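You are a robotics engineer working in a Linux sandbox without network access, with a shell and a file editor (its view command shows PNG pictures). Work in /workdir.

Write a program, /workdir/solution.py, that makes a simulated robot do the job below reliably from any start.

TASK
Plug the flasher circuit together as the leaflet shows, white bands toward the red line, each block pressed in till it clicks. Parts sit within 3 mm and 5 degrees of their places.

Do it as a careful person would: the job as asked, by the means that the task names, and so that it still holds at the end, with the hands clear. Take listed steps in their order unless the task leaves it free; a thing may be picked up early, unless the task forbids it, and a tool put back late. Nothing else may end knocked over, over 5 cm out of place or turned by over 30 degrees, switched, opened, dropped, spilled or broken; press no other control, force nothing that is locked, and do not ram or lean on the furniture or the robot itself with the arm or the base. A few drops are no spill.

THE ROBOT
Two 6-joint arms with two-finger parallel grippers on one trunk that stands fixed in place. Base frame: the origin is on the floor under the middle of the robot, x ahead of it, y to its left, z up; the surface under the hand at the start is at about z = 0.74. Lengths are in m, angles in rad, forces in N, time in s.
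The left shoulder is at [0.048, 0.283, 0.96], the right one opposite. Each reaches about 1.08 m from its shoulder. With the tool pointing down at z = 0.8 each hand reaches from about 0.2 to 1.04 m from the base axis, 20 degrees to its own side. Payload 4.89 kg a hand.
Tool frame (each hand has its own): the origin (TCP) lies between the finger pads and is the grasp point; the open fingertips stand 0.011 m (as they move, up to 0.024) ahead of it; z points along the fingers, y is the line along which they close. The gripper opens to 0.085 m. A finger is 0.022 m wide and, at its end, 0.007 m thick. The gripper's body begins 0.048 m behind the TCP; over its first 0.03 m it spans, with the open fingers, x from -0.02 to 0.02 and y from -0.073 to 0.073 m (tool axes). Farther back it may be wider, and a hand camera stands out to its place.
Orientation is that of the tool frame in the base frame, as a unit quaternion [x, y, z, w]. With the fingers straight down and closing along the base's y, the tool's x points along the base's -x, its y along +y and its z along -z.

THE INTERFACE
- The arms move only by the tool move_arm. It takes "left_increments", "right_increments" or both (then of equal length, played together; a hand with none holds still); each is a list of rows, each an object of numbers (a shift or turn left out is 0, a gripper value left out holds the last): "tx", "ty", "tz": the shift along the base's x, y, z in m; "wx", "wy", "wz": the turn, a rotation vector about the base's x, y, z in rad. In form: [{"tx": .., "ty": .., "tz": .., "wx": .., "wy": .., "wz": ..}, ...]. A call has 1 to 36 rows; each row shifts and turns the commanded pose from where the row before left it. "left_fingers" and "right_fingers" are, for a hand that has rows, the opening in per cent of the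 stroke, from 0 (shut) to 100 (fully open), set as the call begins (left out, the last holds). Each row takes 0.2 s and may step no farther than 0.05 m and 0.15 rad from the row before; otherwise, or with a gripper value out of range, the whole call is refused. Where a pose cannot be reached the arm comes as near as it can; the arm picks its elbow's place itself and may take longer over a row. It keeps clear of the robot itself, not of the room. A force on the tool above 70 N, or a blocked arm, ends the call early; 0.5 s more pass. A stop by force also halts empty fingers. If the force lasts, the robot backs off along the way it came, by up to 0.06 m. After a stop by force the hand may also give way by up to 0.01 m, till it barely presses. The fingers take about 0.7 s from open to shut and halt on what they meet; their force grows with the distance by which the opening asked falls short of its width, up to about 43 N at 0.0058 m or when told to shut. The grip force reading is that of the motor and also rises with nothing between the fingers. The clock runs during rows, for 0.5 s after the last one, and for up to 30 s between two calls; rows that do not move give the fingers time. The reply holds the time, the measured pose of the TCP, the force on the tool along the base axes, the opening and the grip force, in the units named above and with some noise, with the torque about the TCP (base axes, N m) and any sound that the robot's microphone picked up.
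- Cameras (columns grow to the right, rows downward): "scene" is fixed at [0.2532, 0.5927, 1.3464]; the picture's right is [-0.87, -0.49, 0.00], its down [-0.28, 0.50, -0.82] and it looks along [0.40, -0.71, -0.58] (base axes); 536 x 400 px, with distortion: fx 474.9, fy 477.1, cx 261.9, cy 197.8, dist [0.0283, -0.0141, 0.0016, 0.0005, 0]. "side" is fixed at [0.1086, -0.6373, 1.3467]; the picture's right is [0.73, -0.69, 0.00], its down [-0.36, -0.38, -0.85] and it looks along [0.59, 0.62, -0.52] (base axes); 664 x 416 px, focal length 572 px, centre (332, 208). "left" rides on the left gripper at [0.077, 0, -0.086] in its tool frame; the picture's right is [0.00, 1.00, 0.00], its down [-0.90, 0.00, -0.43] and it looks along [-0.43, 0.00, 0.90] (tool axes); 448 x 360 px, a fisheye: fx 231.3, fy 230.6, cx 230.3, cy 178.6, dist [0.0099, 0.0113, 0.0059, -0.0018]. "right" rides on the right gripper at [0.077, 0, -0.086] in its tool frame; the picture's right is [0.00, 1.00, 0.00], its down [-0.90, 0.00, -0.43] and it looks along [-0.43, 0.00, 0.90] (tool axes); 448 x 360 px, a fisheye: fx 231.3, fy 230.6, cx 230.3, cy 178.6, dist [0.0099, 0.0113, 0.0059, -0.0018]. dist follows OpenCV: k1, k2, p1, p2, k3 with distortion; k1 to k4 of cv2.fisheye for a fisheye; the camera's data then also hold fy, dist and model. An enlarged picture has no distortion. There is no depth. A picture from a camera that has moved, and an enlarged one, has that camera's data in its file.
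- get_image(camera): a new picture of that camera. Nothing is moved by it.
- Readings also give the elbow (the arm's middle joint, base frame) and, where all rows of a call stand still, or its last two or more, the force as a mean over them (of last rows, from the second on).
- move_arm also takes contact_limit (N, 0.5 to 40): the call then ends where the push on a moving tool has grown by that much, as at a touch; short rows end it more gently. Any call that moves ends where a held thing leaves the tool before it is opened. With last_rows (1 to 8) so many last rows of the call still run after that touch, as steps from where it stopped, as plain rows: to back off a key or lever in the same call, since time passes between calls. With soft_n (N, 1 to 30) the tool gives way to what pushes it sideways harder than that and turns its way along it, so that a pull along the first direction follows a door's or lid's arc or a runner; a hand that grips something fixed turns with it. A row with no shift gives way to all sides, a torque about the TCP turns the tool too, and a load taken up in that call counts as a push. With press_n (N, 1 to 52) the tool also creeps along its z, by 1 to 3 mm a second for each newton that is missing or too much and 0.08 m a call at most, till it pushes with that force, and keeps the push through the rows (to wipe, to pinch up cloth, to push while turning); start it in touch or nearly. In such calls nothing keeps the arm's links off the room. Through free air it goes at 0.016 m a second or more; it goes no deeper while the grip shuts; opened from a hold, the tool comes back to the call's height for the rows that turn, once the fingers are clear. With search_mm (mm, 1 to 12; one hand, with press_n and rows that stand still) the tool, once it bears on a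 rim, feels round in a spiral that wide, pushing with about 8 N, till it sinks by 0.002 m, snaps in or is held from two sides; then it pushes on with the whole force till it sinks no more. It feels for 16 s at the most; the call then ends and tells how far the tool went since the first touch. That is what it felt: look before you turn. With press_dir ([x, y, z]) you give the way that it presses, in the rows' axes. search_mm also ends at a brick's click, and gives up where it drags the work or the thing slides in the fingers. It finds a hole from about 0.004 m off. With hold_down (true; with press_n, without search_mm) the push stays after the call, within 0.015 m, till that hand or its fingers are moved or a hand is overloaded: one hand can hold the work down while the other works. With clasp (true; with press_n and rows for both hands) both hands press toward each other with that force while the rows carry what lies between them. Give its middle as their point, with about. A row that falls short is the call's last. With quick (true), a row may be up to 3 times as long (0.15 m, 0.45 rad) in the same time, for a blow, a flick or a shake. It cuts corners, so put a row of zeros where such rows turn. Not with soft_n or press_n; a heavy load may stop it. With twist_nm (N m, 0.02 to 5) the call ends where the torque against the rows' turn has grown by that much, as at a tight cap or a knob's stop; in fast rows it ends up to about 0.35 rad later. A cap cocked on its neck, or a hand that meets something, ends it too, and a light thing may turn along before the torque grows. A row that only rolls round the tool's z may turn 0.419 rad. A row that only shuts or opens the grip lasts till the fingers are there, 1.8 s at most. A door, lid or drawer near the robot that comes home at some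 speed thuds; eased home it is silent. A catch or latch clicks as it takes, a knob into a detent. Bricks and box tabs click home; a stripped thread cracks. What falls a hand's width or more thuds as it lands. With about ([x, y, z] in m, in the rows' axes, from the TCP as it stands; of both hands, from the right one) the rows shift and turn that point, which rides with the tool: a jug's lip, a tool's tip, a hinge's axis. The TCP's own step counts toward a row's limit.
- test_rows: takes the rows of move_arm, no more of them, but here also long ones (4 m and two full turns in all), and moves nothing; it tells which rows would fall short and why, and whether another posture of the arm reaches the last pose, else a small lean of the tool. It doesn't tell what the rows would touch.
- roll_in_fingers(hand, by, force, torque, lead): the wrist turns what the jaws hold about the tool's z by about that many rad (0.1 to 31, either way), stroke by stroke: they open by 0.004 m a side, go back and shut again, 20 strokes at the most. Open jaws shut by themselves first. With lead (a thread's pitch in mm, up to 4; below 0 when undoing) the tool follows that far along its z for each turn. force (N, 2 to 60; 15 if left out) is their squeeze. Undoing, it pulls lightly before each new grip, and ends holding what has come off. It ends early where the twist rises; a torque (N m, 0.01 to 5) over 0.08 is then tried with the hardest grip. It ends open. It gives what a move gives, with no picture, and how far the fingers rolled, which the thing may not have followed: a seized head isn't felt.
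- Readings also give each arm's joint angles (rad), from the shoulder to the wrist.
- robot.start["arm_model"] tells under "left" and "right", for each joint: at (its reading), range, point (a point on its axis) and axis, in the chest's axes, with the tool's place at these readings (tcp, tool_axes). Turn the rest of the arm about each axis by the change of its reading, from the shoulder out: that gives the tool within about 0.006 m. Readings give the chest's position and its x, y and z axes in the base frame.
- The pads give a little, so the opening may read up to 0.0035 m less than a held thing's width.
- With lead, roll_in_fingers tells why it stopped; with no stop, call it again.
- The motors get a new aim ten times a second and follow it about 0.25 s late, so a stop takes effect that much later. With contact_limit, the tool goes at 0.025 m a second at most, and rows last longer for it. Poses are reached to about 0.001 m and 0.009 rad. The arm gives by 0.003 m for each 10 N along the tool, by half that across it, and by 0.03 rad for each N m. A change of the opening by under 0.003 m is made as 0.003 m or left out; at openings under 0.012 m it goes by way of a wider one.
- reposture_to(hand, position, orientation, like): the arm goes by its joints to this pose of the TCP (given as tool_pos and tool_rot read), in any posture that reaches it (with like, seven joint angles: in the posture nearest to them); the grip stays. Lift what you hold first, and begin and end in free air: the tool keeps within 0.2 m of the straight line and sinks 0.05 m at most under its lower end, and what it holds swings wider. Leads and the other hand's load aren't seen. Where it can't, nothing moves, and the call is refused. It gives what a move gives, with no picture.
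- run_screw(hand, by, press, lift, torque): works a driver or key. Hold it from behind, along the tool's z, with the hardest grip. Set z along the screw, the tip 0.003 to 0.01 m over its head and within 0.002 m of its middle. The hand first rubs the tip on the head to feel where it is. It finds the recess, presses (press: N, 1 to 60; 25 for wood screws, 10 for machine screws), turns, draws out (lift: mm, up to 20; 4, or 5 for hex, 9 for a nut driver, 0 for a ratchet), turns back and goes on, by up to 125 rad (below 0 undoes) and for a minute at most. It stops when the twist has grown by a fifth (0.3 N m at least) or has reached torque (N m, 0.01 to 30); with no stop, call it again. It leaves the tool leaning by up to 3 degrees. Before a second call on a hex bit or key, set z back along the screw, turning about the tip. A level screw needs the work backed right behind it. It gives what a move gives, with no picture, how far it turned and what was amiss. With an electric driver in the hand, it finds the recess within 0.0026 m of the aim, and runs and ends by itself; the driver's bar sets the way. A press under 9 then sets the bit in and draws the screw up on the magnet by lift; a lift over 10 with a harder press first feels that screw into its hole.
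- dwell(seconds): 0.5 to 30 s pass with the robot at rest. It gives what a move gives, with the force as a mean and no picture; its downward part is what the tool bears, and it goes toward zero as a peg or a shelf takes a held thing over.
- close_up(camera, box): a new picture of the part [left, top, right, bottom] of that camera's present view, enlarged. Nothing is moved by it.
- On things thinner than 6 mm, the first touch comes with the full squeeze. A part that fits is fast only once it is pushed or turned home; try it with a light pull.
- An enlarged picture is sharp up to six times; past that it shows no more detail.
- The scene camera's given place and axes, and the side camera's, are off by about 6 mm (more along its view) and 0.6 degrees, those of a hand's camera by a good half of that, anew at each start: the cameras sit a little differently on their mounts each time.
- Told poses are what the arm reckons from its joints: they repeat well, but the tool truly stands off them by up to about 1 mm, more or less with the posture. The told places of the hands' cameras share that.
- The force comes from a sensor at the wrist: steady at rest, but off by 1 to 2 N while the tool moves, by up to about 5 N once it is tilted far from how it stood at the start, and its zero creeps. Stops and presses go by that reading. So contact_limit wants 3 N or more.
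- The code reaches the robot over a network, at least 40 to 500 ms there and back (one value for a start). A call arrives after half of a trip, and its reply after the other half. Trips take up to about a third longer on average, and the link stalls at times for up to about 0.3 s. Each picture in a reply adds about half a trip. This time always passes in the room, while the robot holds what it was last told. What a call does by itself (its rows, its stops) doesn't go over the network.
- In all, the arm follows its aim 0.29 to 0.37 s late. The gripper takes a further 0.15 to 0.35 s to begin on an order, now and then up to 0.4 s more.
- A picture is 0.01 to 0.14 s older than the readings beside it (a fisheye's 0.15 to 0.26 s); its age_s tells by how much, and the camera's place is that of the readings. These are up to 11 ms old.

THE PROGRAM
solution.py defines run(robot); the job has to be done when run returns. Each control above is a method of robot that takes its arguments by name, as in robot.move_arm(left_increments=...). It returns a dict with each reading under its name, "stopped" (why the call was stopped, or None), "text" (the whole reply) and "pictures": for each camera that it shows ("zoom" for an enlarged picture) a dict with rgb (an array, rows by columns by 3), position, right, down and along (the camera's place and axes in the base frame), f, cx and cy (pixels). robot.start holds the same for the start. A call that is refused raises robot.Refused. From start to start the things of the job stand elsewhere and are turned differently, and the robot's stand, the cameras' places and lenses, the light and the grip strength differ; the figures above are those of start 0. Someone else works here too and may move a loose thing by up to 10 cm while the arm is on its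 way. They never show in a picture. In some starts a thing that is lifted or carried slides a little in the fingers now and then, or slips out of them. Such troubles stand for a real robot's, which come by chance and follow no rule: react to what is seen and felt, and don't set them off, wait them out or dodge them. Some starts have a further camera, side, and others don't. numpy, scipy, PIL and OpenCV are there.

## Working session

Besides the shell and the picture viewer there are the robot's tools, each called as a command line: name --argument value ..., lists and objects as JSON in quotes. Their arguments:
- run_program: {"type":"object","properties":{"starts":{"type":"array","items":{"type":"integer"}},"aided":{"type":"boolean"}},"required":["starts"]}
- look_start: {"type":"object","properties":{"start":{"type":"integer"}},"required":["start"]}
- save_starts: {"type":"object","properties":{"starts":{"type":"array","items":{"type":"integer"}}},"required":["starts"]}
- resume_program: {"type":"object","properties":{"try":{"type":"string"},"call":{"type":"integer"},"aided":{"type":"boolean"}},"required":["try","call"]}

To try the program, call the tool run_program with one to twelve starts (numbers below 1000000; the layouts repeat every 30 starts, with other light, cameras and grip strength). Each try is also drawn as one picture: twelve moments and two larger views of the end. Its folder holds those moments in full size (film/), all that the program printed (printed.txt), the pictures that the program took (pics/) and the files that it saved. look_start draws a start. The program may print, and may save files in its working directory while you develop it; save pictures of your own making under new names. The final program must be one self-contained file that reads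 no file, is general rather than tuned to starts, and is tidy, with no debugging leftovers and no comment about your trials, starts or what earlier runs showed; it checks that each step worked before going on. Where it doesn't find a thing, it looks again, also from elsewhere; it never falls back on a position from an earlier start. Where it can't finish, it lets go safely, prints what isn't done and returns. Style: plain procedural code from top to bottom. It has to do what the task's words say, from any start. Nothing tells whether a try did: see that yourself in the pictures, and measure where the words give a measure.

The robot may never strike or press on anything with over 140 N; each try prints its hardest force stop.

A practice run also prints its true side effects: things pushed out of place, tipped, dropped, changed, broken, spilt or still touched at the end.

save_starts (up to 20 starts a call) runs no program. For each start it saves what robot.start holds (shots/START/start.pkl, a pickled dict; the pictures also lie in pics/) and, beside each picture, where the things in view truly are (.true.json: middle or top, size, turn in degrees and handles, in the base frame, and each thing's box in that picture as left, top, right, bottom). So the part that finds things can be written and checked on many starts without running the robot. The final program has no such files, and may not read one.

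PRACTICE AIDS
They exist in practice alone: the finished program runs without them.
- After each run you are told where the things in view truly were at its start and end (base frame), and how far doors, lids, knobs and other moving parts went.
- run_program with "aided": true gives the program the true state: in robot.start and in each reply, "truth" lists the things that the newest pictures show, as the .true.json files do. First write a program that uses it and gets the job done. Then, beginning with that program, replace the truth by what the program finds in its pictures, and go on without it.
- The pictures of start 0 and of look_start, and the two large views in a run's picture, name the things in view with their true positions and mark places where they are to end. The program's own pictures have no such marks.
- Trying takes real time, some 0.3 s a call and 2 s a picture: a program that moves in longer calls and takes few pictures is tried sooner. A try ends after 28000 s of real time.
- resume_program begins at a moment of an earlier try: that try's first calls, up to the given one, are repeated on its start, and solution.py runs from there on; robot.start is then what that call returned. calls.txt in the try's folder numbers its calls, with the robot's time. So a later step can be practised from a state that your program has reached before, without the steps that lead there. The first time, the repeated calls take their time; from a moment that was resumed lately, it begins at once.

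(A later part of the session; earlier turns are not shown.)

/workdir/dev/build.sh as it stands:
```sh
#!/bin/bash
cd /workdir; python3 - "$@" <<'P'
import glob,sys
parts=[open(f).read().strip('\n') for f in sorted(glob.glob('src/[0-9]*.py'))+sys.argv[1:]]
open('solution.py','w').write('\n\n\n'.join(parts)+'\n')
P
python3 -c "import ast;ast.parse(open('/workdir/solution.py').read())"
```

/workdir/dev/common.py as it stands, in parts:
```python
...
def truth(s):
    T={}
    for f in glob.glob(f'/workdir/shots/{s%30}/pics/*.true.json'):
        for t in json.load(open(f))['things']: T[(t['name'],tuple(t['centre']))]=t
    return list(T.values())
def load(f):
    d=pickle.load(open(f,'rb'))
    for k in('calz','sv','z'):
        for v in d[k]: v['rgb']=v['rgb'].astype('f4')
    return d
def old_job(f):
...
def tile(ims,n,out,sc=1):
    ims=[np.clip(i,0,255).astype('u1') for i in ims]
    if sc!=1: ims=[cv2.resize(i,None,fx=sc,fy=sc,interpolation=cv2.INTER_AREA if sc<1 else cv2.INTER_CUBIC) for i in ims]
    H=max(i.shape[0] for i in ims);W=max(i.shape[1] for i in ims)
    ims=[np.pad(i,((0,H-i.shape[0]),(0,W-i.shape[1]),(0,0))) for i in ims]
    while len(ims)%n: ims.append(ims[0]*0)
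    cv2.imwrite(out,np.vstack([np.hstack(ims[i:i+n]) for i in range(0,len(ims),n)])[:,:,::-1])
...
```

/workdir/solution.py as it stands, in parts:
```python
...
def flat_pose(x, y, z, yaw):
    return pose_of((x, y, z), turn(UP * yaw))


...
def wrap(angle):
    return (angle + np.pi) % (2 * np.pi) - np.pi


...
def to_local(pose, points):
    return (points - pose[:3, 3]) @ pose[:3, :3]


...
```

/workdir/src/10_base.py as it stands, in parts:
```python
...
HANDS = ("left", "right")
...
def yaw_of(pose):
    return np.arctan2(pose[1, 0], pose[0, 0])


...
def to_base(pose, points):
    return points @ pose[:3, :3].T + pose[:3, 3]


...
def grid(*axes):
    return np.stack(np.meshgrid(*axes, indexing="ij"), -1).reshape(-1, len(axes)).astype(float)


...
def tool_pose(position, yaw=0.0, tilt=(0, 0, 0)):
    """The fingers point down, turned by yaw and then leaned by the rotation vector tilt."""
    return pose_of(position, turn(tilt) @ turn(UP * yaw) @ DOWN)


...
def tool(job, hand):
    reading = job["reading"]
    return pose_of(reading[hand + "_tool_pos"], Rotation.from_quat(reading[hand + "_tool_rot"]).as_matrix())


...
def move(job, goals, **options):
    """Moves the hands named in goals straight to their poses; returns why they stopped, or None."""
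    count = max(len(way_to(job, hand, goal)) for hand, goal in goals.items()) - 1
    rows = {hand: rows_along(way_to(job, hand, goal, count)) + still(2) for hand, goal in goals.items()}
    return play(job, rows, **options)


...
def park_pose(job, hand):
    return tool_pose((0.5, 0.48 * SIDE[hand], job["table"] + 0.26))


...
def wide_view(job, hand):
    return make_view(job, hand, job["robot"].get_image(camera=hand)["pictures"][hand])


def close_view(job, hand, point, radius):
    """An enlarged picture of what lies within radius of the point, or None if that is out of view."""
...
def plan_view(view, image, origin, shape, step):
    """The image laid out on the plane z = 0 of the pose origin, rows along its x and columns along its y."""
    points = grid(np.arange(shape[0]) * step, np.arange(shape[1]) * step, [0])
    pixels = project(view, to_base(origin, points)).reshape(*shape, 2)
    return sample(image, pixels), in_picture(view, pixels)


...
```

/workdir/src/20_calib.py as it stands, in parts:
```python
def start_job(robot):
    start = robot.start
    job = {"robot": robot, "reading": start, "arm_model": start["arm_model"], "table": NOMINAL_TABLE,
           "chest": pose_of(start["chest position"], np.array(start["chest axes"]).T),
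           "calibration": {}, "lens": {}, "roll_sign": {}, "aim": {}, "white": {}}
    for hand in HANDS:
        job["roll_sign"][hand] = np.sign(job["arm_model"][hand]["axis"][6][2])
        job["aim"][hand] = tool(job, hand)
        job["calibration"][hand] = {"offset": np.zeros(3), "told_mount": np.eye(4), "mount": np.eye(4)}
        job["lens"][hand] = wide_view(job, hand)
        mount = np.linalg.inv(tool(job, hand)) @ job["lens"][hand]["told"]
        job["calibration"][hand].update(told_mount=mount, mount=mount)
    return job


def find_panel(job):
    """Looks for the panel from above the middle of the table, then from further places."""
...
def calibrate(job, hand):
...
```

```bash
cd /workdir && ls start0/pics shots/0 shots/0/pics runs/005_start0 runs/006_start0 runs/008_start0 | head -120; cat shots/0/pics/*scene.true.json | head -c 3000
```

```text
runs/005_start0:
L.pkl
L.png
L0.pkl
L0.png
L1.pkl
L1.png
L2.pkl
L2.png
L3.pkl
L3.png
L4.pkl
L4.png
L5.pkl
L5.png
L6.pkl
L6.png
L7.pkl
L7.png
P.pkl
P.png
P0.pkl
P0.png
P1.pkl
P1.png
P2.pkl
P2.png
P3.pkl
P3.png
P4.pkl
P4.png
blue.pkl
blue.png
blue0.pkl
blue0.png
blue1.pkl
blue1.png
blueb.pkl
blueb.png
calls.txt
cap.pkl
cap.png
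cap0.pkl
cap0.png
cap1.pkl
cap1.png
capb.pkl
capb.png
film
film.png
lamp.pkl
lamp.png
lamp0.pkl
lamp0.png
lamp1.pkl
lamp1.png
lampb.pkl
lampb.png
pics
printed.txt
solution.py
tr.pkl
tr.png
tr0.pkl
tr0.png
tr1.pkl
tr1.png
trb.pkl
trb.png
y.pkl
y.png
y0.pkl
y0.png
y1.pkl
y1.png
y2.pkl
y2.png

runs/006_start0:
a.pkl
a.png
a0.pkl
a0.png
b.pkl
b.png
b0.pkl
b0.png
c.pkl
c.png
calls.txt
d.pkl
d.png
e.pkl
e.png
f.pkl
f.png
f0.pkl
f0.png
film
film.png
g.pkl
g.png
g0.pkl
g0.png
hscene.pkl
hscene.png
hside.pkl
hside.png
i.pkl
i.png
i0.pkl
i0.png
i1.pkl
i1.png
pics
pre.pkl
pre.png
pre0.pkl
pre0.png
printed.txt
{"time_s": 0.0, "things": [{"name": "plug-in panel", "centre": [0.674, 0.021, 0.759], "size": [0.264, 0.214, 0.038], "yaw": -90.0, "tilt": 0, "foot_top_z": [0.74, 0.778], "box": [132, 193, 303, 318]}, {"name": "blue resistor block", "centre": [0.523, 0.074, 0.749], "size": [0.018, 0.032, 0.041], "yaw": 178.0, "tilt": 90, "foot_top_z": [0.74, 0.758], "box": [266, 282, 293, 305]}, {"name": "capacitor block", "centre": [0.75, 0.201, 0.749], "size": [0.032, 0.018, 0.043], "yaw": -102.0, "tilt": 90, "foot_top_z": [0.74, 0.758], "box": [114, 283, 139, 307]}, {"name": "lamp block", "centre": [0.505, -0.04, 0.749], "size": [0.018, 0.032, 0.046], "yaw": 4.0, "tilt": 90, "foot_top_z": [0.74, 0.758], "box": [304, 249, 330, 268]}, {"name": "transistor block", "centre": [0.509, 0.193, 0.749], "size": [0.018, 0.038, 0.042], "yaw": -139.0, "tilt": 90, "foot_top_z": [0.74, 0.758], "box": [237, 337, 263, 362]}, {"name": "yellow resistor block", "centre": [0.816, 0.221, 0.749], "size": [0.018, 0.032, 0.041], "yaw": -53.0, "tilt": 90, "foot_top_z": [0.74, 0.758], "box": [77, 278, 100, 299]}, {"name": "yellow resistor block", "centre": [0.592, -0.148, 0.765], "size": [0.018, 0.032, 0.041], "yaw":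 -73.0, "tilt": 3, "foot_top_z": [0.744, 0.786], "box": [291, 199, 308, 217]}, {"name": "transistor block", "centre": [0.656, -0.362, 0.749], "size": [0.018, 0.038, 0.042], "yaw": 108.0, "tilt": 90, "foot_top_z": [0.74, 0.758], "box": [303, 154, 324, 168]}, {"name": "lamp block", "centre": [0.763, -0.158, 0.749], "size": [0.018, 0.032, 0.046], "yaw": 16.0, "tilt": 90, "foot_top_z": [0.74, 0.758], "box": [224, 182, 243, 198]}, {"name": "capacitor block", "centre": [0.763, -0.247, 0.749], "size": [0.032, 0.018, 0.043], "yaw": 113.0, "tilt": 90, "foot_top_z": [0.74, 0.758], "box": [244, 165, 263, 179]}, {"name": "blue resistor block", "centre": [0.536, -0.22, 0.749], "size": [0.018, 0.032, 0.041], "yaw": -23.0, "tilt": 90, "foot_top_z": [0.74, 0.758], "box": [327, 198, 348, 213]}, {"name": "purple resistor block", "centre": [0.612, -0.282, 0.765], "size": [0.018, 0.032, 0.041], "yaw": -90.0, "tilt": 0, "foot_top_z": [0.745, 0.786], "box": [309, 167, 325, 182]}, {"name": "purple resistor block", "centre": [0.682, 0.25, 0.765], "size": [0.018, 0.032, 0.041], "yaw": -90.0, "tilt": 0, "foot_top_z": [0.745, 0.786], "box": [122, 309, 147, 334]}, {"name": "block holder", "centre": [0.647, -0.23, 0.748], "size": [0.152, 0.128, 0.017], "yaw": -90.0, "tilt": 0, "foot_top_z": [0.74, 0.757], "box": [252, 164, 333, 217]}, {"name": "block holder", "centre": [0.647, 0.25, 0.748], "size": [0.152, 0.128, 0.017], "yaw": -90.0, "tilt": 0, "foot_top_z": [0.74, 0.757], "box": [85, 289, 216, 401]}, {"name": "solder spool", "centre": [0.657, -0.615, 0.755], "size": [0.054, 0.054, 0.03], "yaw": -90.0, "tilt": 0, "foot_top_z": [0.74, 0.77], "box": [341, 112, 361, 130]}]}
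```

View /workdir/start0/pics/000_scene.png

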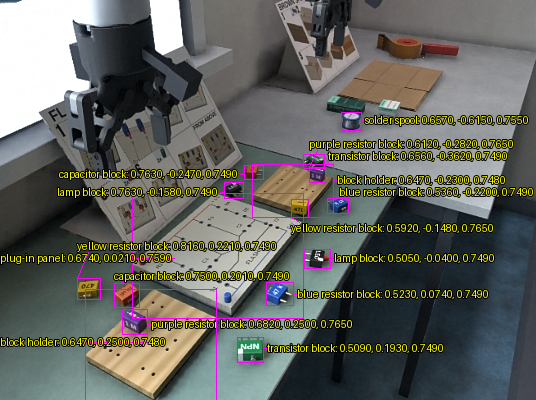

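View /workdir/v/a.png

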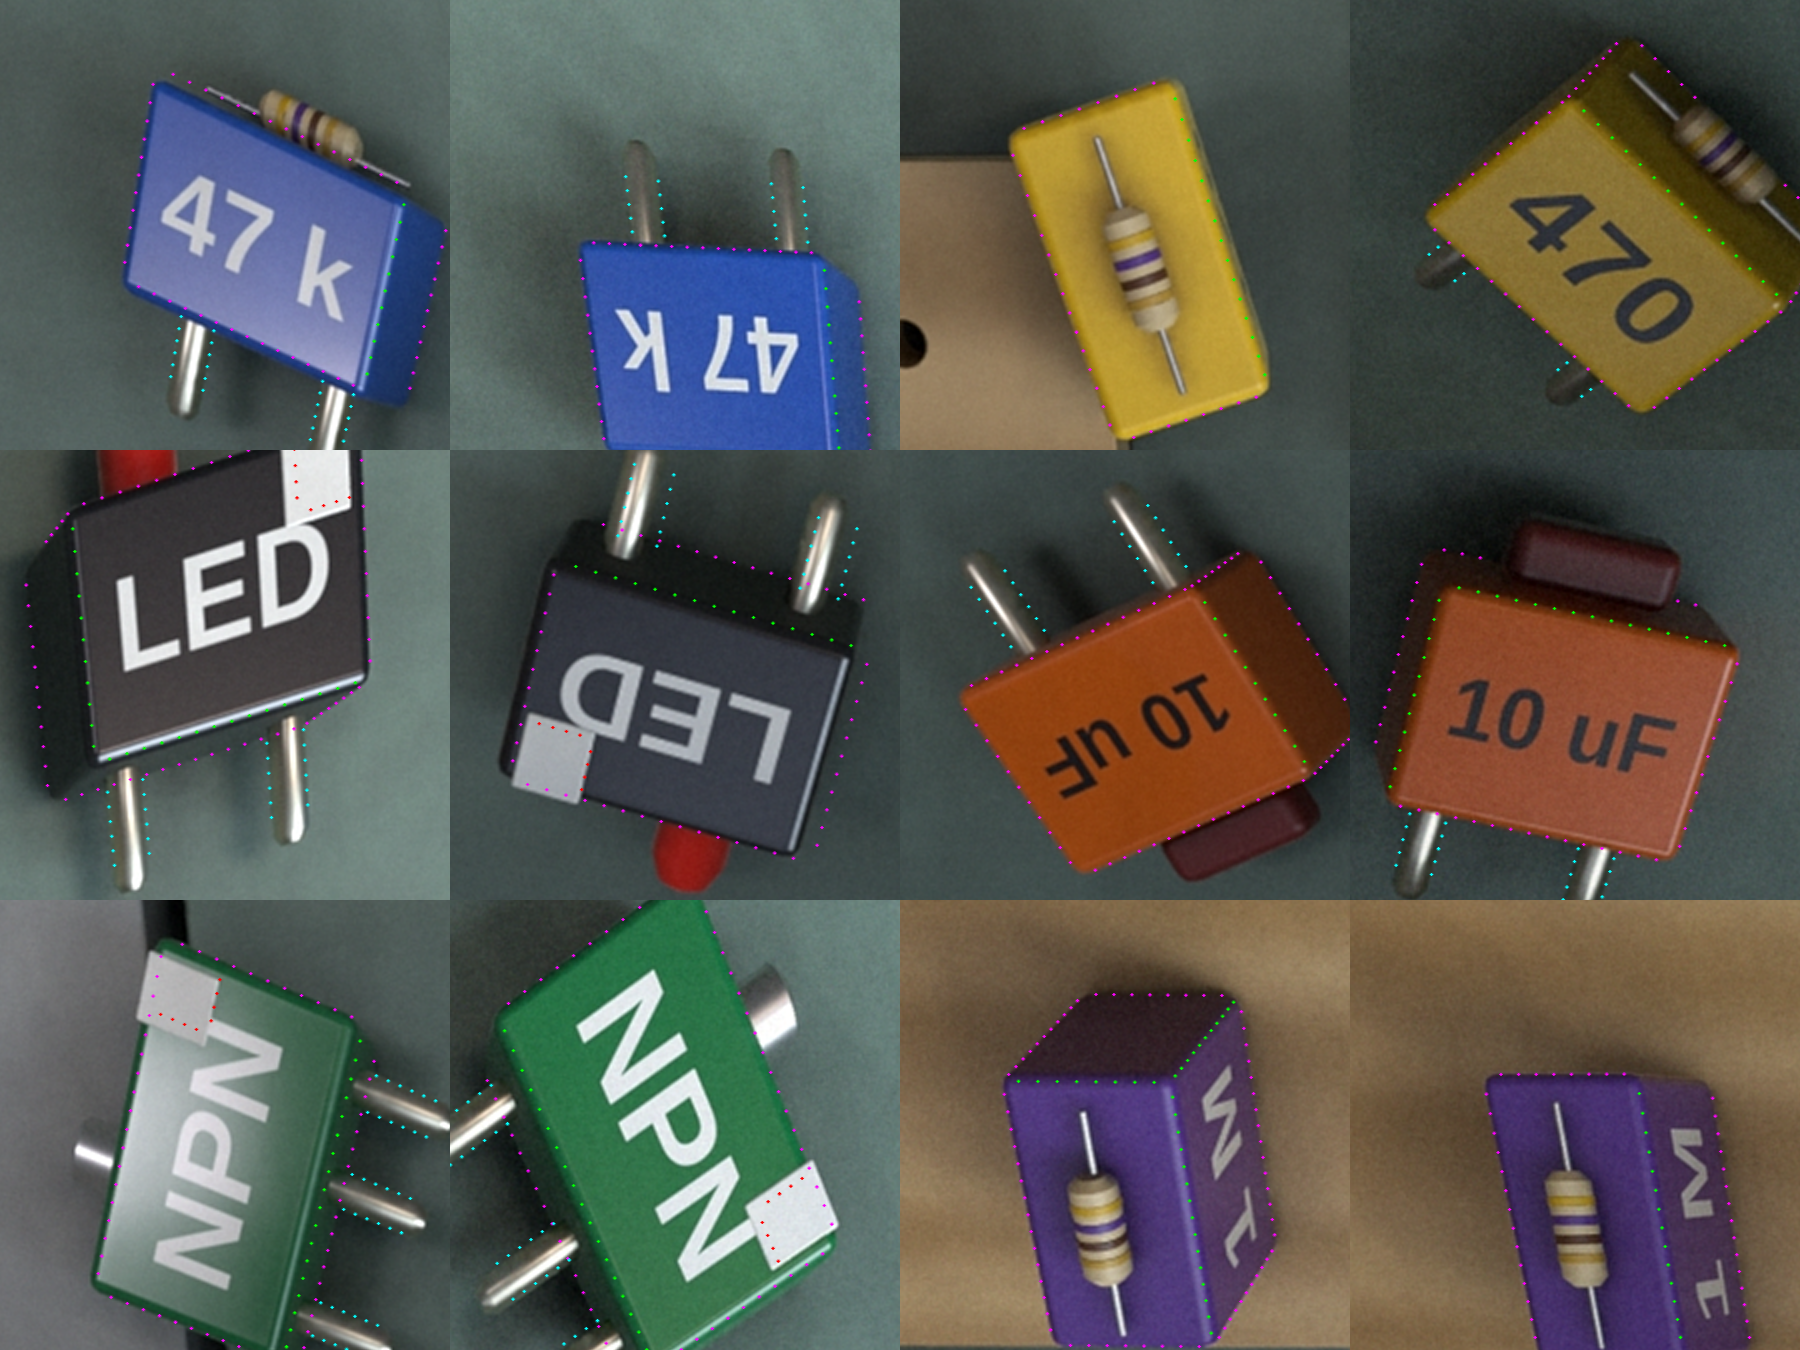

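```bash
cd /workdir && cat > dev/t7.py <<'E'
exec(open('dev/common.py').read())
import collections
names=collections.Counter()
for s in range(30):
    T=truth(s)
    for t in T: names[t['name']]+=1
    P=[t for t in T if t['name']=='plug-in panel'][0]
    L=[t for t in T if 'leaflet' in t['name'] or 'card' in t['name'] or 'sheet' in t['name']]
    L=sorted(L,key=lambda t:abs(t['centre'][1]))[:1]
    o=[]
    if L:
        l=L[0]; a=np.radians(l['yaw']+90); F=flat_pose(*l['centre'][:2],0,wrap(2*a)/2)
        for t in T:
            if t['name'].endswith('block'):
                q=to_local(F,np.array(t['centre']))+[0.0965,0,0]
                if q[0]>-0.06 and abs(q[1])<0.21+0.08: o.append((t['name'][:4],int(q[0]*1e3),int((abs(q[1])-0.21)*1e3)))
        pq=to_local(F,np.array(P['centre']))+[0.0965,0,0]
        print(s,P['centre'][:2],P['yaw'],l['name'],l['yaw'],(pq[:2]*1e3).round(),o)
    else: print(s,P['centre'][:2],P['yaw'],'no leaflet')
print(names)
E
python3 dev/t7.py; python3 - <<'E'
import pickle
d=pickle.load(open('/workdir/runs/006_start0/i0.pkl','rb')); print(type(d), {k:(getattr(v,'shape',v)) for k,v in d.items()} if isinstance(d,dict) else d)
E
cat runs/006_start0/solution.py | tail -60
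```

```text
0 [0.674, 0.021] -90.0 no leaflet
1 [0.634, -0.002] -88.0 leaflet -91.0 [-134.  -15.] [('lamp', -51, -29), ('tran', -43, 22)]
2 [0.671, -0.006] -90.0 no leaflet
3 [0.69, -0.088] -88.0 no leaflet
4 [0.641, -0.04] -95.0 no leaflet
5 [0.667, -0.04] -90.0 leaflet -91.0 [-154.   21.] [('blue', 29, 61)]
6 [0.684, -0.045] -94.0 no leaflet
7 [0.568, -0.009] -10.0 no leaflet
8 [0.623, 0.101] -89.0 no leaflet
9 [0.682, -0.048] -89.0 no leaflet
10 [0.617, 0.11] -90.0 leaflet -90.0 [-158.   31.] [('lamp', -48, -6)]
11 [0.607, 0.018] 6.0 leaflet -90.0 [-164.   -7.] [('yell', 6, 64)]
12 [0.667, 0.06] -90.0 leaflet -93.0 [-154.   57.] [('yell', -51, -9), ('blue', -58, -80)]
13 [0.617, 0.06] -90.0 no leaflet
14 [0.767, 0.06] -90.0 no leaflet
15 [0.73, -0.081] -93.0 no leaflet
16 [0.681, -0.04] -94.0 no leaflet
17 [0.667, -0.04] -90.0 no leaflet
18 [0.692, -0.071] 3.0 no leaflet
19 [0.625, 0.071] -93.0 leaflet -91.0 [-136.   13.] [('lamp', -57, -2)]
20 [0.678, -0.045] -92.0 leaflet -91.0 [-146.  -26.] [('yell', -39, 42), ('tran', 40, 61)]
21 [0.775, 0.054] -90.0 no leaflet
22 [0.675, -0.032] -90.0 no leaflet
23 [0.673, -0.048] -89.0 no leaflet
24 [0.621, -0.084] -90.0 no leaflet
25 [0.667, 0.06] -90.0 no leaflet
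26 [0.627, 0.02] -90.0 no leaflet
27 [0.619, 0.023] -90.0 leaflet -88.0 [-139.  -47.] [('tran', -48, -44)]
28 [0.563, 0.062] -180.0 leaflet -85.0 [-200.    4.] [('capa', -49, -66)]
29 [0.546, -0.009] -179.0 no leaflet
Counter({'blue resistor block': 60, 'capacitor block': 60, 'lamp block': 60, 'transistor block': 60, 'yellow resistor block': 60, 'purple resistor block': 60, 'block holder': 60, 'plug-in panel': 30, 'yellow banana plug': 13, 'leaflet': 9, 'solder spool': 7})
<class 'dict'> {'position': (3,), 'right': (3,), 'down': (3,), 'along': (3,), 'f': 976.6, 'cx': 223.8, 'cy': 72.6, 'age_s': 0.19, 'rgb': (448, 448, 3), 'tool_pos': [0.7341, -0.0088, 0.8083], 'tool_rot': [-0.001, 1.0, 0.002, 0.001]}
        return np.c_[c['cx']+c['f']*td*X[:,0]/r,c['cy']+c['fy']*td*X[:,1]/r]
    return np.c_[c['cx']+c['f']*X[:,0]/X[:,2],c['cy']+c.get('fy',c['f'])*X[:,1]/X[:,2]]
class B:
    def __init__(s,robot):
        s.r=robot; s.st=dict(robot.start); s.cam={h:robot.start['pictures'][h] for h in('left','right')}; s.n=0
    def go(s,h,p,R=None,**kw):
        st=s.st
        p0=np.array(st[h+'_tool_pos']);R0=Rot.from_quat(st[h+'_tool_rot'])
        w=np.zeros(3) if R is None else (Rot.from_matrix(R)*R0.inv()).as_rotvec()
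        d=np.array(p)-p0
        n=int(max(1,np.ceil(np.linalg.norm(d)/0.04),np.ceil(np.linalg.norm(w)/0.14)))
        rows=[dict(zip(['tx','ty','tz','wx','wy','wz'],map(float,np.r_[d,w]/n)))]*n
        if 'contact_limit' not in kw: rows=rows+[{'tx':0.}]*2
        r=s.r.move_arm(**{h+'_increments':rows},**kw)
        st.update(r); print(h,np.round(p,4),r[h+'_tool_pos'],r[h+'_tool_rot'],r[h+'_wrist_force'],r[h+'_gripper_width'],r['stopped'])
        return r
    def img(s,h,name):
        r=s.r.get_image(camera=h); c=r['pictures'][h]; s.cam[h]=c; s.save(c,name,h); return c
    def save(s,c,name,h):
        c=dict(c); c['tool_pos']=s.st[h+'_tool_pos']; c['tool_rot']=s.st[h+'_tool_rot']
        pickle.dump(c,open(name+'.pkl','wb')); cv2.imwrite(name+'.png',c['rgb'][:,:,::-1])
    def zoom(s,h,P,half,name):
        u=project(s.cam[h],P)[0]
        r=s.r.close_up(camera=h,box=[float(u[0]-half),float(u[1]-half),float(u[0]+half),float(u[1]+half)])
        print(name,u,r['text']); s.save(r['pictures']['zoom'],name,h); return r['pictures']['zoom']
def run(robot):
    b=B(robot); s=np.sqrt(.5)
    def fing(h,w):
        r=robot.move_arm(**{h+'_increments':[{'tx':0.}],h+'_fingers':w/0.085*100}); b.st.update(r)
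        print('fing',h,w,r['time'],r[h+'_gripper_width'],r[h+'_grip_force'],r['left_wrist_force'],r['right_wrist_force'],r['stopped'])
    def scene(n):
        for c in('scene','side'):
            r=robot.get_image(camera=c)['pictures'][c]; b.cam[c]=r
            u=project(r,H)[0]
            z=robot.close_up(camera=c,box=[float(u[0]-80),float(u[1]-100),float(u[0]+80),float(u[1]+60)])['pictures']['zoom']; b.save(z,n+c,'left')
    H=np.array([0.63,0.02,0.87])
    b.go('left',[0.5265,0.074,0.83],D); fing('left',0.045)
    b.img('left','pre'); b.zoom('left',[0.5265,0.074,0.75],45,'pre0')
    b.go('left',[0.5265,0.074,0.7675],D,contact_limit=6)
    fing('left',0)
    b.go('left',[0.5265,0.074,0.87],D)
    b.img('left','a'); b.zoom('left',[0.5265,0.074,0.852],50,'a0')
    zA=np.array([0,-s,-s]);xA=np.array([0,s,-s]); RA=np.c_[xA,np.cross(zA,xA),zA]
    zB=np.array([0,s,-s]);xB=np.array([-1,0,0.]); RB=np.c_[xB,np.cross(zB,xB),zB]
    b.go('left',H-zA*0.0185,RA); print(b.st['text'])
    fing('right',0.03)
    b.go('right',H-zB*0.07,RB); print(b.st['text'])
    b.img('right','b'); b.zoom('right',H,45,'b0')
    b.img('left','c')
    b.go('right',H-zB*0.0165,RB,contact_limit=6); print(b.st['text'])
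    b.img('right','d'); b.img('left','e'); scene('h')
    fing('right',0); fing('left',0.045)
    b.go('left',H-zA*0.075,RA)
    b.img('left','f'); b.zoom('left',H,45,'f0')
    b.img('right','g'); b.zoom('right',H,50,'g0')
    b.go('left',[0.6,0.25,0.95],D)
    S=np.array([0.734,-0.009,0.762])
    b.go('right',S+[0,0,0.012+0.0165+0.012+0.03],D)
    b.go('right',S+[0,0,0.012+0.0165+0.012+0.006],D)
    b.img('right','i'); b.zoom('right',S+[0,0,0.02],50,'i0'); b.zoom('right',S+[-0.02,0,0.0],100,'i1')
```

```bash
cd /workdir && python3 - <<'E'
s=open('src/20_calib.py').read()
s=s.replace('''"calibration": {}, "lens": {}, "roll_sign": {}, "aim": {}, "white": {}}''','''"calibration": {}, "lens": {}, "roll_sign": {}, "white": {}}''').replace('''        job["aim"][hand] = tool(job, hand)\n''','')
open('src/20_calib.py','w').write(s)
E
cat > dev/collect.py <<'E'
import pickle
def run(robot):
    job=start_job(robot); out={'sv':[],'z':[],'truth':robot.start['truth']}
    def pk(v): return dict(v,rgb=v['rgb'].astype('u1'))
    print(find_panel(job),job['panel'][:3,3])
    for hand in HANDS:
        print(hand,calibrate(job,hand),job['panel'][:3,3],yaw_of(job['panel']),job['calibration'][hand]['mount'][:3,3],job['white'].get(hand))
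    c=job['panel'][:3,3]
    move(job,{h:park_pose(job,h) for h in HANDS})
    blocks=[t for t in out['truth'] if t['name'].endswith('block')]
    for dx,yl,yr in((-0.04,0.34,-0.12),(0.09,0.34,-0.12),(0.09,0.12,-0.34),(-0.04,0.12,-0.34)):
        print(move(job,{'left':tool_pose((c[0]+dx,c[1]+yl,0.93)),'right':tool_pose((c[0]+dx,c[1]+yr,0.93))}))
        for h in HANDS:
            v=wide_view(job,h); out['sv'].append(pk(v))
            for t in blocks:
                d=np.array(t['centre'])-v['pose'][:3,3]
                if -0.08<d[0]<0.16 and abs(d[1])<0.13:
                    z=close_view(job,h,np.array(t['centre']),0.05)
                    if z: out['z'].append(dict(pk(z),t=t,sv=len(out['sv'])-1))
    out['job']={k:v for k,v in job.items() if k not in('robot',)}
    pickle.dump(out,open('data.pkl','wb'))
E
dev/build.sh dev/collect.py
```

```text
(no output)
```

run_program --starts '[3,4,9,12,19,22,28,11]' --aided true

```text
start 3: the program ran to its end; ended at 62 s after 61 calls; force stops 0; side effects: none; picture: runs/009_start3/film.png
truly, at the start (base frame, m): plug-in panel middle [0.69, -0.088, 0.759], turned -88.0 degrees; blue resistor block middle [0.665, 0.332, 0.749], turned -39.0 degrees; capacitor block middle [0.488, -0.011, 0.749], turned -106.0 degrees; lamp block middle [0.632, 0.251, 0.749], turned 94.0 degrees; transistor block middle [0.53, 0.24, 0.749], turned -9.0 degrees; yellow resistor block middle [0.501, 0.131, 0.749], turned -126.0 degrees; yellow resistor block middle [0.612, -0.278, 0.765], turned -90.0 degrees; transistor block middle [0.522, -0.414, 0.749], turned 172.0 degrees; lamp block middle [0.505, -0.232, 0.749], turned 3.0 degrees; capacitor block middle [0.77, -0.282, 0.749], turned -95.0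 degrees; blue resistor block middle [0.527, -0.306, 0.749], turned 49.0 degrees; purple resistor block middle [0.682, 0.15, 0.765], turned -90.0 degrees; block holder middle [0.647, 0.15, 0.748], turned -90.0 degrees; purple resistor block middle [0.612, -0.382, 0.765], turned -90.0 degrees; block holder middle [0.647, -0.33, 0.748], turned -90.0 degrees; yellow banana plug middle [0.65, 0.459, 0.746], turned -90.0 degrees
truly, at the end (base frame, m): plug-in panel middle [0.69, -0.088, 0.759], turned -88.0 degrees; blue resistor block middle [0.665, 0.332, 0.749], turned -39.0 degrees; capacitor block middle [0.488, -0.011, 0.749], turned -106.0 degrees; lamp block middle [0.632, 0.251, 0.749], turned 94.0 degrees; transistor block middle [0.53, 0.24, 0.749], turned -9.0 degrees; yellow resistor block middle [0.501, 0.131, 0.749], turned -126.0 degrees; yellow resistor block middle [0.612, -0.278, 0.765], turned -90.0 degrees; transistor block middle [0.522, -0.414, 0.749], turned 172.0 degrees; lamp block middle [0.505, -0.232, 0.749], turned 3.0 degrees; capacitor block middle [0.77, -0.282, 0.749], turned -95.0 degrees; blue resistor block middle [0.527, -0.306, 0.749], turned 49.0 degrees; purple resistor block middle [0.612, -0.382, 0.765], turned -90.0 degrees; purple resistor block middle [0.682, 0.15, 0.765], turned -90.0 degrees; block holder middle [0.647, -0.33, 0.748], turned -90.0 degrees; block holder middle [0.647, 0.15, 0.748], turned -90.0 degrees; leaflet middle [0.917, -0.074, 0.873], turned -89.0 degrees
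True [ 0.69091909 -0.09330154  0.76723705]
left True [ 0.69066579 -0.08810344  0.76386172] -1.5418217023696608 [ 0.07704412  0.00188943 -0.08261015] [1.0360057 1.0261085 0.9387376]
right True [ 0.69063358 -0.08795938  0.76383242] -1.5390401992802567 [ 0.07942253 -0.00224204 -0.09042708] [1.0270677  1.0283432  0.94503117]
None
None
None
None

start 4: the program ran to its end; ended at 73 s after 61 calls; force stops 0; side effects: none; picture: runs/009_start4/film.png
truly, at the start (base frame, m): plug-in panel middle [0.641, -0.04, 0.759], turned -95.0 degrees; blue resistor block middle [0.516, 0.312, 0.749], turned 8.0 degrees; capacitor block middle [0.676, 0.356, 0.749], turned -88.0 degrees; lamp block middle [0.597, 0.312, 0.749], turned -139.0 degrees; transistor block middle [0.74, 0.229, 0.749], turned -93.0 degrees; yellow resistor block middle [0.523, 0.172, 0.749], turned -41.0 degrees; yellow resistor block middle [0.518, -0.231, 0.749], turned 174.0 degrees; transistor block middle [0.729, -0.377, 0.749], turned -168.0 degrees; lamp block middle [0.736, -0.225, 0.749], turned 143.0 degrees; capacitor block middle [0.777, -0.301, 0.749], turned 125.0 degrees; blue resistor block middle [0.509, -0.314, 0.749], turned 13.0 degrees; purple resistor block middle [0.682, 0.2, 0.765], turned -90.0 degrees; block holder middle [0.647, 0.2, 0.748], turned -90.0 degrees; yellow banana plug middle [0.65, 0.509, 0.746], turned -90.0 degrees; purple resistor block middle [0.612, -0.332, 0.765], turned -90.0 degrees; block holder middle [0.647, -0.28, 0.748], turned -90.0 degrees
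truly, at the end (base frame, m): plug-in panel middle [0.641, -0.04, 0.759], turned -95.0 degrees; blue resistor block middle [0.516, 0.312, 0.749], turned 8.0 degrees; capacitor block middle [0.676, 0.356, 0.749], turned -88.0 degrees; lamp block middle [0.597, 0.312, 0.749], turned -139.0 degrees; transistor block middle [0.74, 0.229, 0.749], turned -93.0 degrees; yellow resistor block middle [0.523, 0.172, 0.749], turned -41.0 degrees; yellow resistor block middle [0.518, -0.231, 0.749], turned 174.0 degrees; transistor block middle [0.729, -0.377, 0.749], turned -168.0 degrees; lamp block middle [0.736, -0.225, 0.749], turned 143.0 degrees; capacitor block middle [0.777, -0.301, 0.749], turned 125.0 degrees; blue resistor block middle [0.509, -0.314, 0.749], turned 13.0 degrees; purple resistor block middle [0.612, -0.332, 0.765], turned -90.0 degrees; block holder middle [0.647, -0.28, 0.748], turned -90.0 degrees; purple resistor block middle [0.682, 0.2, 0.765], turned -90.0 degrees; block holder middle [0.647, 0.2, 0.748], turned -90.0 degrees; leaflet middle [0.9, 0.016, 0.873], turned -96.0 degrees
True [ 0.64396994 -0.04507274  0.76800151]
left True [ 0.64149054 -0.03989553  0.76417654] -1.6607750406386006 [ 0.07733001  0.00200187 -0.08204602] [1.0376115  1.0421946  0.91958684]
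right True [ 0.64161127 -0.04020042  0.76431552] -1.6548693273719617 [ 0.07609485 -0.00115023 -0.08984841] [1.0146413 1.0590748 0.9266965]
None
None
None
None

start 9: the program ran to its end; ended at 81 s after 58 calls; force stops 0; side effects: none; picture: runs/009_start9/film.png
truly, at the start (base frame, m): plug-in panel middle [0.682, -0.048, 0.759], turned -89.0 degrees; blue resistor block middle [0.8, 0.22, 0.749], turned 141.0 degrees; capacitor block middle [0.514, -0.103, 0.749], turned -107.0 degrees; lamp block middle [0.566, 0.284, 0.768], turned 148.0 degrees; transistor block middle [0.606, 0.342, 0.749], turned -47.0 degrees; yellow resistor block middle [0.531, 0.013, 0.749], turned -103.0 degrees; yellow resistor block middle [0.763, -0.363, 0.749], turned -128.0 degrees; transistor block middle [0.547, -0.314, 0.749], turned -141.0 degrees; lamp block middle [0.682, -0.228, 0.768], turned -90.0 degrees; capacitor block middle [0.502, -0.207, 0.749], turned -150.0 degrees; blue resistor block middle [0.76, -0.288, 0.749], turned -112.0 degrees; purple resistor block middle [0.612, -0.332, 0.765], turned -90.0 degrees; block holder middle [0.647, -0.28, 0.748], turned -90.0 degrees; purple resistor block middle [0.662, 0.21, 0.765], turned -90.0 degrees; block holder middle [0.627, 0.21, 0.748], turned -90.0 degrees; solder spool middle [0.657, -0.665, 0.755], turned -90.0 degrees
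truly, at the end (base frame, m): plug-in panel middle [0.682, -0.048, 0.759], turned -89.0 degrees; blue resistor block middle [0.8, 0.22, 0.749], turned 141.0 degrees; capacitor block middle [0.514, -0.103, 0.749], turned -107.0 degrees; lamp block middle [0.566, 0.284, 0.768], turned 148.0 degrees; transistor block middle [0.606, 0.342, 0.749], turned -47.0 degrees; yellow resistor block middle [0.531, 0.013, 0.749], turned -103.0 degrees; yellow resistor block middle [0.763, -0.363, 0.749], turned -128.0 degrees; transistor block middle [0.547, -0.314, 0.749], turned -141.0 degrees; lamp block middle [0.682, -0.228, 0.768], turned -90.0 degrees; capacitor block middle [0.502, -0.207, 0.749], turned -150.0 degrees; blue resistor block middle [0.76, -0.288, 0.749], turned -112.0 degrees; purple resistor block middle [0.612, -0.332, 0.765], turned -90.0 degrees; block holder middle [0.647, -0.28, 0.748], turned -90.0 degrees; purple resistor block middle [0.662, 0.21, 0.765], turned -90.0 degrees; block holder middle [0.627, 0.21, 0.748], turned -90.0 degrees; leaflet middle [0.907, -0.068, 0.873], turned -89.0 degrees
True [ 0.67999684 -0.04877719  0.76449688]
left True [ 0.68166121 -0.04796866  0.76406733] -1.544906825134847 [ 0.07630074 -0.00190873 -0.08473204] [1.0160292 1.0394692 0.9437657]
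right True [ 0.68180979 -0.0482081   0.76393739] -1.5442128691266295 [ 0.07751366 -0.00141783 -0.08614492] [1.0543071  1.0488205  0.89637285]
None
None
None
None

start 12: the program ran to its end; ended at 93 s after 60 calls; force stops 0; side effects: none; picture: runs/009_start12/film.png
truly, at the start (base frame, m): plug-in panel middle [0.667, 0.06, 0.759], turned -90.0 degrees; blue resistor block middle [0.621, 0.48, 0.749], turned -37.0 degrees; capacitor block middle [0.536, 0.253, 0.749], turned 80.0 degrees; lamp block middle [0.566, 0.355, 0.749], turned 79.0 degrees; transistor block middle [0.8, 0.395, 0.749], turned -82.0 degrees; yellow resistor block middle [0.826, 0.331, 0.749], turned 76.0 degrees; yellow resistor block middle [0.756, -0.202, 0.749], turned -47.0 degrees; transistor block middle [0.514, -0.052, 0.749], turned -13.0 degrees; lamp block middle [0.503, -0.239, 0.749], turned -57.0 degrees; capacitor block middle [0.507, 0.021, 0.749], turned 89.0 degrees; blue resistor block middle [0.752, -0.131, 0.749], turned 98.0 degrees; purple resistor block middle [0.612, -0.232, 0.765], turned -90.0 degrees; block holder middle [0.647, -0.18, 0.748], turned -90.0 degrees; purple resistor block middle [0.682, 0.3, 0.765], turned -90.0 degrees; block holder middle [0.647, 0.3, 0.748], turned -90.0 degrees; leaflet middle [0.914, -0.01, 0.873], turned -93.0 degrees
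truly, at the end (base frame, m): plug-in panel middle [0.667, 0.06, 0.759], turned -90.0 degrees; blue resistor block middle [0.621, 0.48, 0.749], turned -37.0 degrees; capacitor block middle [0.536, 0.253, 0.749], turned 80.0 degrees; lamp block middle [0.566, 0.355, 0.749], turned 79.0 degrees; transistor block middle [0.8, 0.395, 0.749], turned -82.0 degrees; yellow resistor block middle [0.826, 0.331, 0.749], turned 76.0 degrees; yellow resistor block middle [0.756, -0.202, 0.749], turned -47.0 degrees; transistor block middle [0.514, -0.052, 0.749], turned -13.0 degrees; lamp block middle [0.503, -0.239, 0.749], turned -57.0 degrees; capacitor block middle [0.507, 0.021, 0.749], turned 89.0 degrees; blue resistor block middle [0.752, -0.131, 0.749], turned 98.0 degrees; purple resistor block middle [0.612, -0.232, 0.765], turned -90.0 degrees; purple resistor block middle [0.682, 0.3, 0.765], turned -90.0 degrees; block holder middle [0.647, -0.18, 0.748], turned -90.0 degrees; block holder middle [0.647, 0.3, 0.748], turned -90.0 degrees; solder spool middle [0.657, -0.565, 0.755], turned -90.0 degrees
True [0.66693403 0.04937664 0.76305874]
left True [0.66749491 0.05806729 0.76406162] -1.5718149851764551 [ 0.07548693  0.00530543 -0.08718329] [1.0012834  1.0309715  0.96614665]
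right True [0.6675311  0.05949502 0.76479597] -1.5843506015245818 [ 0.07936992 -0.00033026 -0.08852063] [1.0436159  1.0368136  0.91923463]
None
None
None
None

start 19: the program ran to its end; ended at 63 s after 61 calls; force stops 0; side effects: none; picture: runs/009_start19/film.png
truly, at the start (base frame, m): plug-in panel middle [0.625, 0.071, 0.759], turned -93.0 degrees; blue resistor block middle [0.586, 0.424, 0.749], turned -167.0 degrees; capacitor block middle [0.798, 0.365, 0.749], turned 34.0 degrees; lamp block middle [0.707, 0.264, 0.749], turned -108.0 degrees; transistor block middle [0.458, 0.437, 0.749], turned 82.0 degrees; yellow resistor block middle [0.632, 0.248, 0.765], turned -90.0 degrees; yellow resistor block middle [0.696, -0.271, 0.749], turned 25.0 degrees; transistor block middle [0.669, -0.128, 0.749], turned -19.0 degrees; lamp block middle [0.611, -0.28, 0.749], turned 41.0 degrees; capacitor block middle [0.529, -0.281, 0.749], turned -106.0 degrees; blue resistor block middle [0.474, -0.114, 0.749], turned -37.0 degrees; purple resistor block middle [0.518, -0.22, 0.765], turned -96.0 degrees; block holder middle [0.558, -0.172, 0.748], turned -96.0 degrees; purple resistor block middle [0.632, 0.3, 0.765], turned -90.0 degrees; leaflet middle [0.857, 0.054, 0.873], turned -91.0 degrees; block holder middle [0.597, 0.3, 0.748], turned -90.0 degrees
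truly, at the end (base frame, m): plug-in panel middle [0.625, 0.071, 0.759], turned -93.0 degrees; blue resistor block middle [0.586, 0.424, 0.749], turned -167.0 degrees; capacitor block middle [0.798, 0.365, 0.749], turned 34.0 degrees; lamp block middle [0.707, 0.264, 0.749], turned -108.0 degrees; transistor block middle [0.458, 0.437, 0.749], turned 82.0 degrees; yellow resistor block middle [0.632, 0.248, 0.765], turned -90.0 degrees; yellow resistor block middle [0.696, -0.271, 0.749], turned 25.0 degrees; transistor block middle [0.669, -0.128, 0.749], turned -19.0 degrees; lamp block middle [0.611, -0.28, 0.749], turned 41.0 degrees; capacitor block middle [0.529, -0.281, 0.749], turned -106.0 degrees; blue resistor block middle [0.474, -0.114, 0.749], turned -37.0 degrees; purple resistor block middle [0.518, -0.22, 0.765], turned -96.0 degrees; purple resistor block middle [0.632, 0.3, 0.765], turned -90.0 degrees; block holder middle [0.558, -0.172, 0.748], turned -96.0 degrees; block holder middle [0.597, 0.3, 0.748], turned -90.0 degrees; leaflet middle [0.857, 0.054, 0.873], turned -91.0 degrees
True [0.62840011 0.06559369 0.76358662]
left True [0.62561576 0.07036096 0.76474216] -1.6347072217109455 [ 0.08262226  0.00169447 -0.08414911] [1.0663526  1.0285784  0.90512383]
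right True [0.62539826 0.07021908 0.76385648] -1.6304806501236513 [ 0.07615646  0.00144782 -0.09171643] [1.0728188  1.0343556  0.89244586]
None
None
None
None

start 22: the program ran to its end; ended at 76 s after 62 calls; force stops 0; side effects: none; picture: runs/009_start22/film.png
truly, at the start (base frame, m): plug-in panel middle [0.675, -0.032, 0.759], turned -90.0 degrees; blue resistor block middle [0.761, 0.147, 0.749], turned -172.0 degrees; capacitor block middle [0.507, 0.213, 0.749], turned 57.0 degrees; lamp block middle [0.836, 0.264, 0.749], turned 95.0 degrees; transistor block middle [0.633, 0.355, 0.749], turned 64.0 degrees; yellow resistor block middle [0.497, -0.083, 0.749], turned 159.0 degrees; yellow resistor block middle [0.514, -0.178, 0.749], turned -141.0 degrees; transistor block middle [0.805, -0.277, 0.749], turned 176.0 degrees; lamp block middle [0.809, -0.348, 0.749], turned -101.0 degrees; capacitor block middle [0.52, -0.256, 0.749], turned 86.0 degrees; blue resistor block middle [0.783, -0.225, 0.76], turned 94.0 degrees; purple resistor block middle [0.682, 0.2, 0.765], turned -90.0 degrees; block holder middle [0.647, 0.2, 0.748], turned -90.0 degrees; purple resistor block middle [0.612, -0.332, 0.765], turned -90.0 degrees; block holder middle [0.647, -0.28, 0.748], turned -90.0 degrees; yellow banana plug middle [0.65, 0.509, 0.746], turned -90.0 degrees
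truly, at the end (base frame, m): plug-in panel middle [0.675, -0.032, 0.759], turned -90.0 degrees; blue resistor block middle [0.761, 0.147, 0.749], turned -172.0 degrees; capacitor block middle [0.507, 0.213, 0.749], turned 57.0 degrees; lamp block middle [0.836, 0.264, 0.749], turned 95.0 degrees; transistor block middle [0.633, 0.355, 0.749], turned 64.0 degrees; yellow resistor block middle [0.497, -0.083, 0.749], turned 159.0 degrees; yellow resistor block middle [0.514, -0.178, 0.749], turned -141.0 degrees; transistor block middle [0.805, -0.277, 0.749], turned 176.0 degrees; lamp block middle [0.809, -0.348, 0.749], turned -101.0 degrees; capacitor block middle [0.52, -0.256, 0.749], turned 86.0 degrees; blue resistor block middle [0.783, -0.225, 0.76], turned 94.0 degrees; purple resistor block middle [0.612, -0.332, 0.765], turned -90.0 degrees; purple resistor block middle [0.682, 0.2, 0.765], turned -90.0 degrees; block holder middle [0.647, -0.28, 0.748], turned -90.0 degrees; block holder middle [0.647, 0.2, 0.748], turned -90.0 degrees; leaflet middle [0.917, -0.028, 0.873], turned -89.0 degrees
True [ 0.66719626 -0.036419    0.76371038]
left True [ 0.67445847 -0.03308012  0.76361591] -1.5780466730599396 [ 0.07154117  0.00088564 -0.08406339] [0.99532056 1.0353541  0.96920323]
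right True [ 0.67501421 -0.03303174  0.76334291] -1.5733975032992868 [ 0.07190641 -0.00016265 -0.08424892] [0.9861918  1.0286534  0.98451614]
None
None
None
None

start 28: the program ran to its end; ended at 65 s after 58 calls; force stops 0; side effects: none; picture: runs/009_start28/film.png
truly, at the start (base frame, m): plug-in panel middle [0.563, 0.062, 0.759], turned -180.0 degrees; blue resistor block middle [0.615, 0.428, 0.749], turned 33.0 degrees; capacitor block middle [0.701, 0.214, 0.749], turned 147.0 degrees; lamp block middle [0.562, 0.248, 0.768], turned -90.0 degrees; transistor block middle [0.481, 0.275, 0.749], turned -30.0 degrees; yellow resistor block middle [0.765, 0.412, 0.749], turned 48.0 degrees; yellow resistor block middle [0.469, -0.131, 0.749], turned 8.0 degrees; transistor block middle [0.691, -0.142, 0.749], turned 66.0 degrees; lamp block middle [0.694, -0.086, 0.749], turned -21.0 degrees; capacitor block middle [0.725, -0.221, 0.749], turned -13.0 degrees; blue resistor block middle [0.465, -0.206, 0.749], turned 104.0 degrees; purple resistor block middle [0.632, 0.3, 0.765], turned -90.0 degrees; purple resistor block middle [0.562, -0.232, 0.765], turned -90.0 degrees; block holder middle [0.597, 0.3, 0.748], turned -90.0 degrees; block holder middle [0.597, -0.18, 0.748], turned -90.0 degrees; leaflet middle [0.859, 0.084, 0.873], turned -85.0 degrees
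truly, at the end (base frame, m): plug-in panel middle [0.563, 0.062, 0.759], turned -180.0 degrees; blue resistor block middle [0.615, 0.428, 0.749], turned 33.0 degrees; capacitor block middle [0.701, 0.214, 0.749], turned 147.0 degrees; lamp block middle [0.562, 0.248, 0.768], turned -90.0 degrees; transistor block middle [0.481, 0.275, 0.749], turned -30.0 degrees; yellow resistor block middle [0.765, 0.412, 0.749], turned 48.0 degrees; yellow resistor block middle [0.469, -0.131, 0.749], turned 8.0 degrees; transistor block middle [0.691, -0.142, 0.749], turned 66.0 degrees; lamp block middle [0.694, -0.086, 0.749], turned -21.0 degrees; capacitor block middle [0.725, -0.221, 0.749], turned -13.0 degrees; blue resistor block middle [0.465, -0.206, 0.749], turned 104.0 degrees; purple resistor block middle [0.562, -0.232, 0.765], turned -90.0 degrees; block holder middle [0.597, -0.18, 0.748], turned -90.0 degrees; purple resistor block middle [0.632, 0.3, 0.765], turned -90.0 degrees; block holder middle [0.597, 0.3, 0.748], turned -90.0 degrees; solder spool middle [0.607, -0.565, 0.755], turned -90.0 degrees
True [0.56254766 0.05728919 0.76252696]
left True [0.563303   0.06223721 0.76424626] -3.1330895056217107 [ 0.07699493  0.00100679 -0.08592941] [1.0158669 1.0209568 0.9625573]
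right True [0.56315985 0.06275777 0.76432518] -3.1362275710897305 [ 0.08005407  0.00094057 -0.08734625] [1.0414444  1.0179735  0.94073385]
None
None
None
None

start 11: the program ran to its end; ended at 67 s after 59 calls; force stops 0; side effects: none; picture: runs/009_start11/film.png
truly, at the start (base frame, m): plug-in panel middle [0.607, 0.018, 0.759], turned 6.0 degrees; blue resistor block middle [0.481, 0.276, 0.749], turned -64.0 degrees; capacitor block middle [0.654, 0.35, 0.749], turned 178.0 degrees; lamp block middle [0.519, 0.388, 0.749], turned 49.0 degrees; transistor block middle [0.682, 0.426, 0.749], turned 42.0 degrees; yellow resistor block middle [0.777, 0.3, 0.749], turned 86.0 degrees; yellow resistor block middle [0.48, -0.314, 0.749], turned 128.0 degrees; transistor block middle [0.48, -0.244, 0.749], turned -32.0 degrees; lamp block middle [0.705, -0.327, 0.749], turned -16.0 degrees; capacitor block middle [0.465, -0.146, 0.749], turned -145.0 degrees; blue resistor block middle [0.763, -0.271, 0.749], turned 159.0 degrees; purple resistor block middle [0.632, 0.25, 0.765], turned -90.0 degrees; block holder middle [0.597, 0.25, 0.748], turned -90.0 degrees; purple resistor block middle [0.562, -0.282, 0.765], turned -90.0 degrees; block holder middle [0.597, -0.23, 0.748], turned -90.0 degrees; leaflet middle [0.867, 0.025, 0.873], turned -90.0 degrees
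truly, at the end (base frame, m): plug-in panel middle [0.607, 0.018, 0.759], turned 6.0 degrees; blue resistor block middle [0.481, 0.276, 0.749], turned -64.0 degrees; capacitor block middle [0.654, 0.35, 0.749], turned 178.0 degrees; lamp block middle [0.519, 0.388, 0.749], turned 49.0 degrees; transistor block middle [0.682, 0.426, 0.749], turned 42.0 degrees; yellow resistor block middle [0.777, 0.3, 0.749], turned 86.0 degrees; yellow resistor block middle [0.48, -0.314, 0.749], turned 128.0 degrees; transistor block middle [0.48, -0.244, 0.749], turned -32.0 degrees; lamp block middle [0.705, -0.327, 0.749], turned -16.0 degrees; capacitor block middle [0.465, -0.146, 0.749], turned -145.0 degrees; blue resistor block middle [0.763, -0.271, 0.749], turned 159.0 degrees; purple resistor block middle [0.562, -0.282, 0.765], turned -90.0 degrees; block holder middle [0.597, -0.23, 0.748], turned -90.0 degrees; purple resistor block middle [0.632, 0.25, 0.765], turned -90.0 degrees; block holder middle [0.597, 0.25, 0.748], turned -90.0 degrees; leaflet middle [0.867, 0.025, 0.873], turned -90.0 degrees
True [0.60620755 0.01957082 0.76509138]
left True [0.60748386 0.01738312 0.76407747] 0.11039238355994473 [ 0.07479635 -0.00171588 -0.08311599] [1.0065429 1.0237375 0.9696934]
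right True [0.60701866 0.01725502 0.76395781] 0.11230371523442181 [ 0.07241163 -0.00234241 -0.07871792] [1.0359176 1.0249659 0.940593 ]
None
None
None
None
```

```bash
cd /workdir && cat >> dev/common.py <<'E'
def new_job(s,run='009'):
    d=pickle.load(open(f'/workdir/runs/{run}_start{s}/data.pkl','rb'))
    for k in('sv','z'):
        for v in d[k]: v['rgb']=v['rgb'].astype('f4')
    return d['job'],d
def all_jobs():
    out={}
    for s in(3,4,9,12,19,22,28,11): out[s]=new_job(s)
    for s in(0,14):
        job,d=old_job(f'/workdir/runs/008_start{s}/data.pkl'); out[s]=(job,d)
    return out
E
cat > dev/t8.py <<'E'
exec(open('dev/common.py').read())
ims=[]
for s in(3,4,9,12,19,22,28,11):
    job,d=new_job(s); c=job['panel'][:3,3]
    O=flat_pose(c[0]-0.25,c[1]-0.55,0.757,0); shape=(400,880); step=0.00125
    best=np.zeros(shape+(3,)); bw=np.zeros(shape)-9
    P=to_base(O,grid(np.arange(shape[0])*step,np.arange(shape[1])*step,[0])).reshape(*shape,3)
    for v in d['sv']:
        im,ok=plan_view(v,v['rgb']/job['white'][v['hand']],O,shape,step)
        w=np.where(ok,-np.linalg.norm(P[...,:2]-v['pose'][:2,3]-[0.03,0],axis=-1),-9)
        best[w>bw]=im[w>bw]; bw=np.maximum(w,bw)
    ims.append(best[::-1,::-1])
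tile(ims,2,'v/a.png')
E
python3 dev/t8.py
```

```text
(no output)
```

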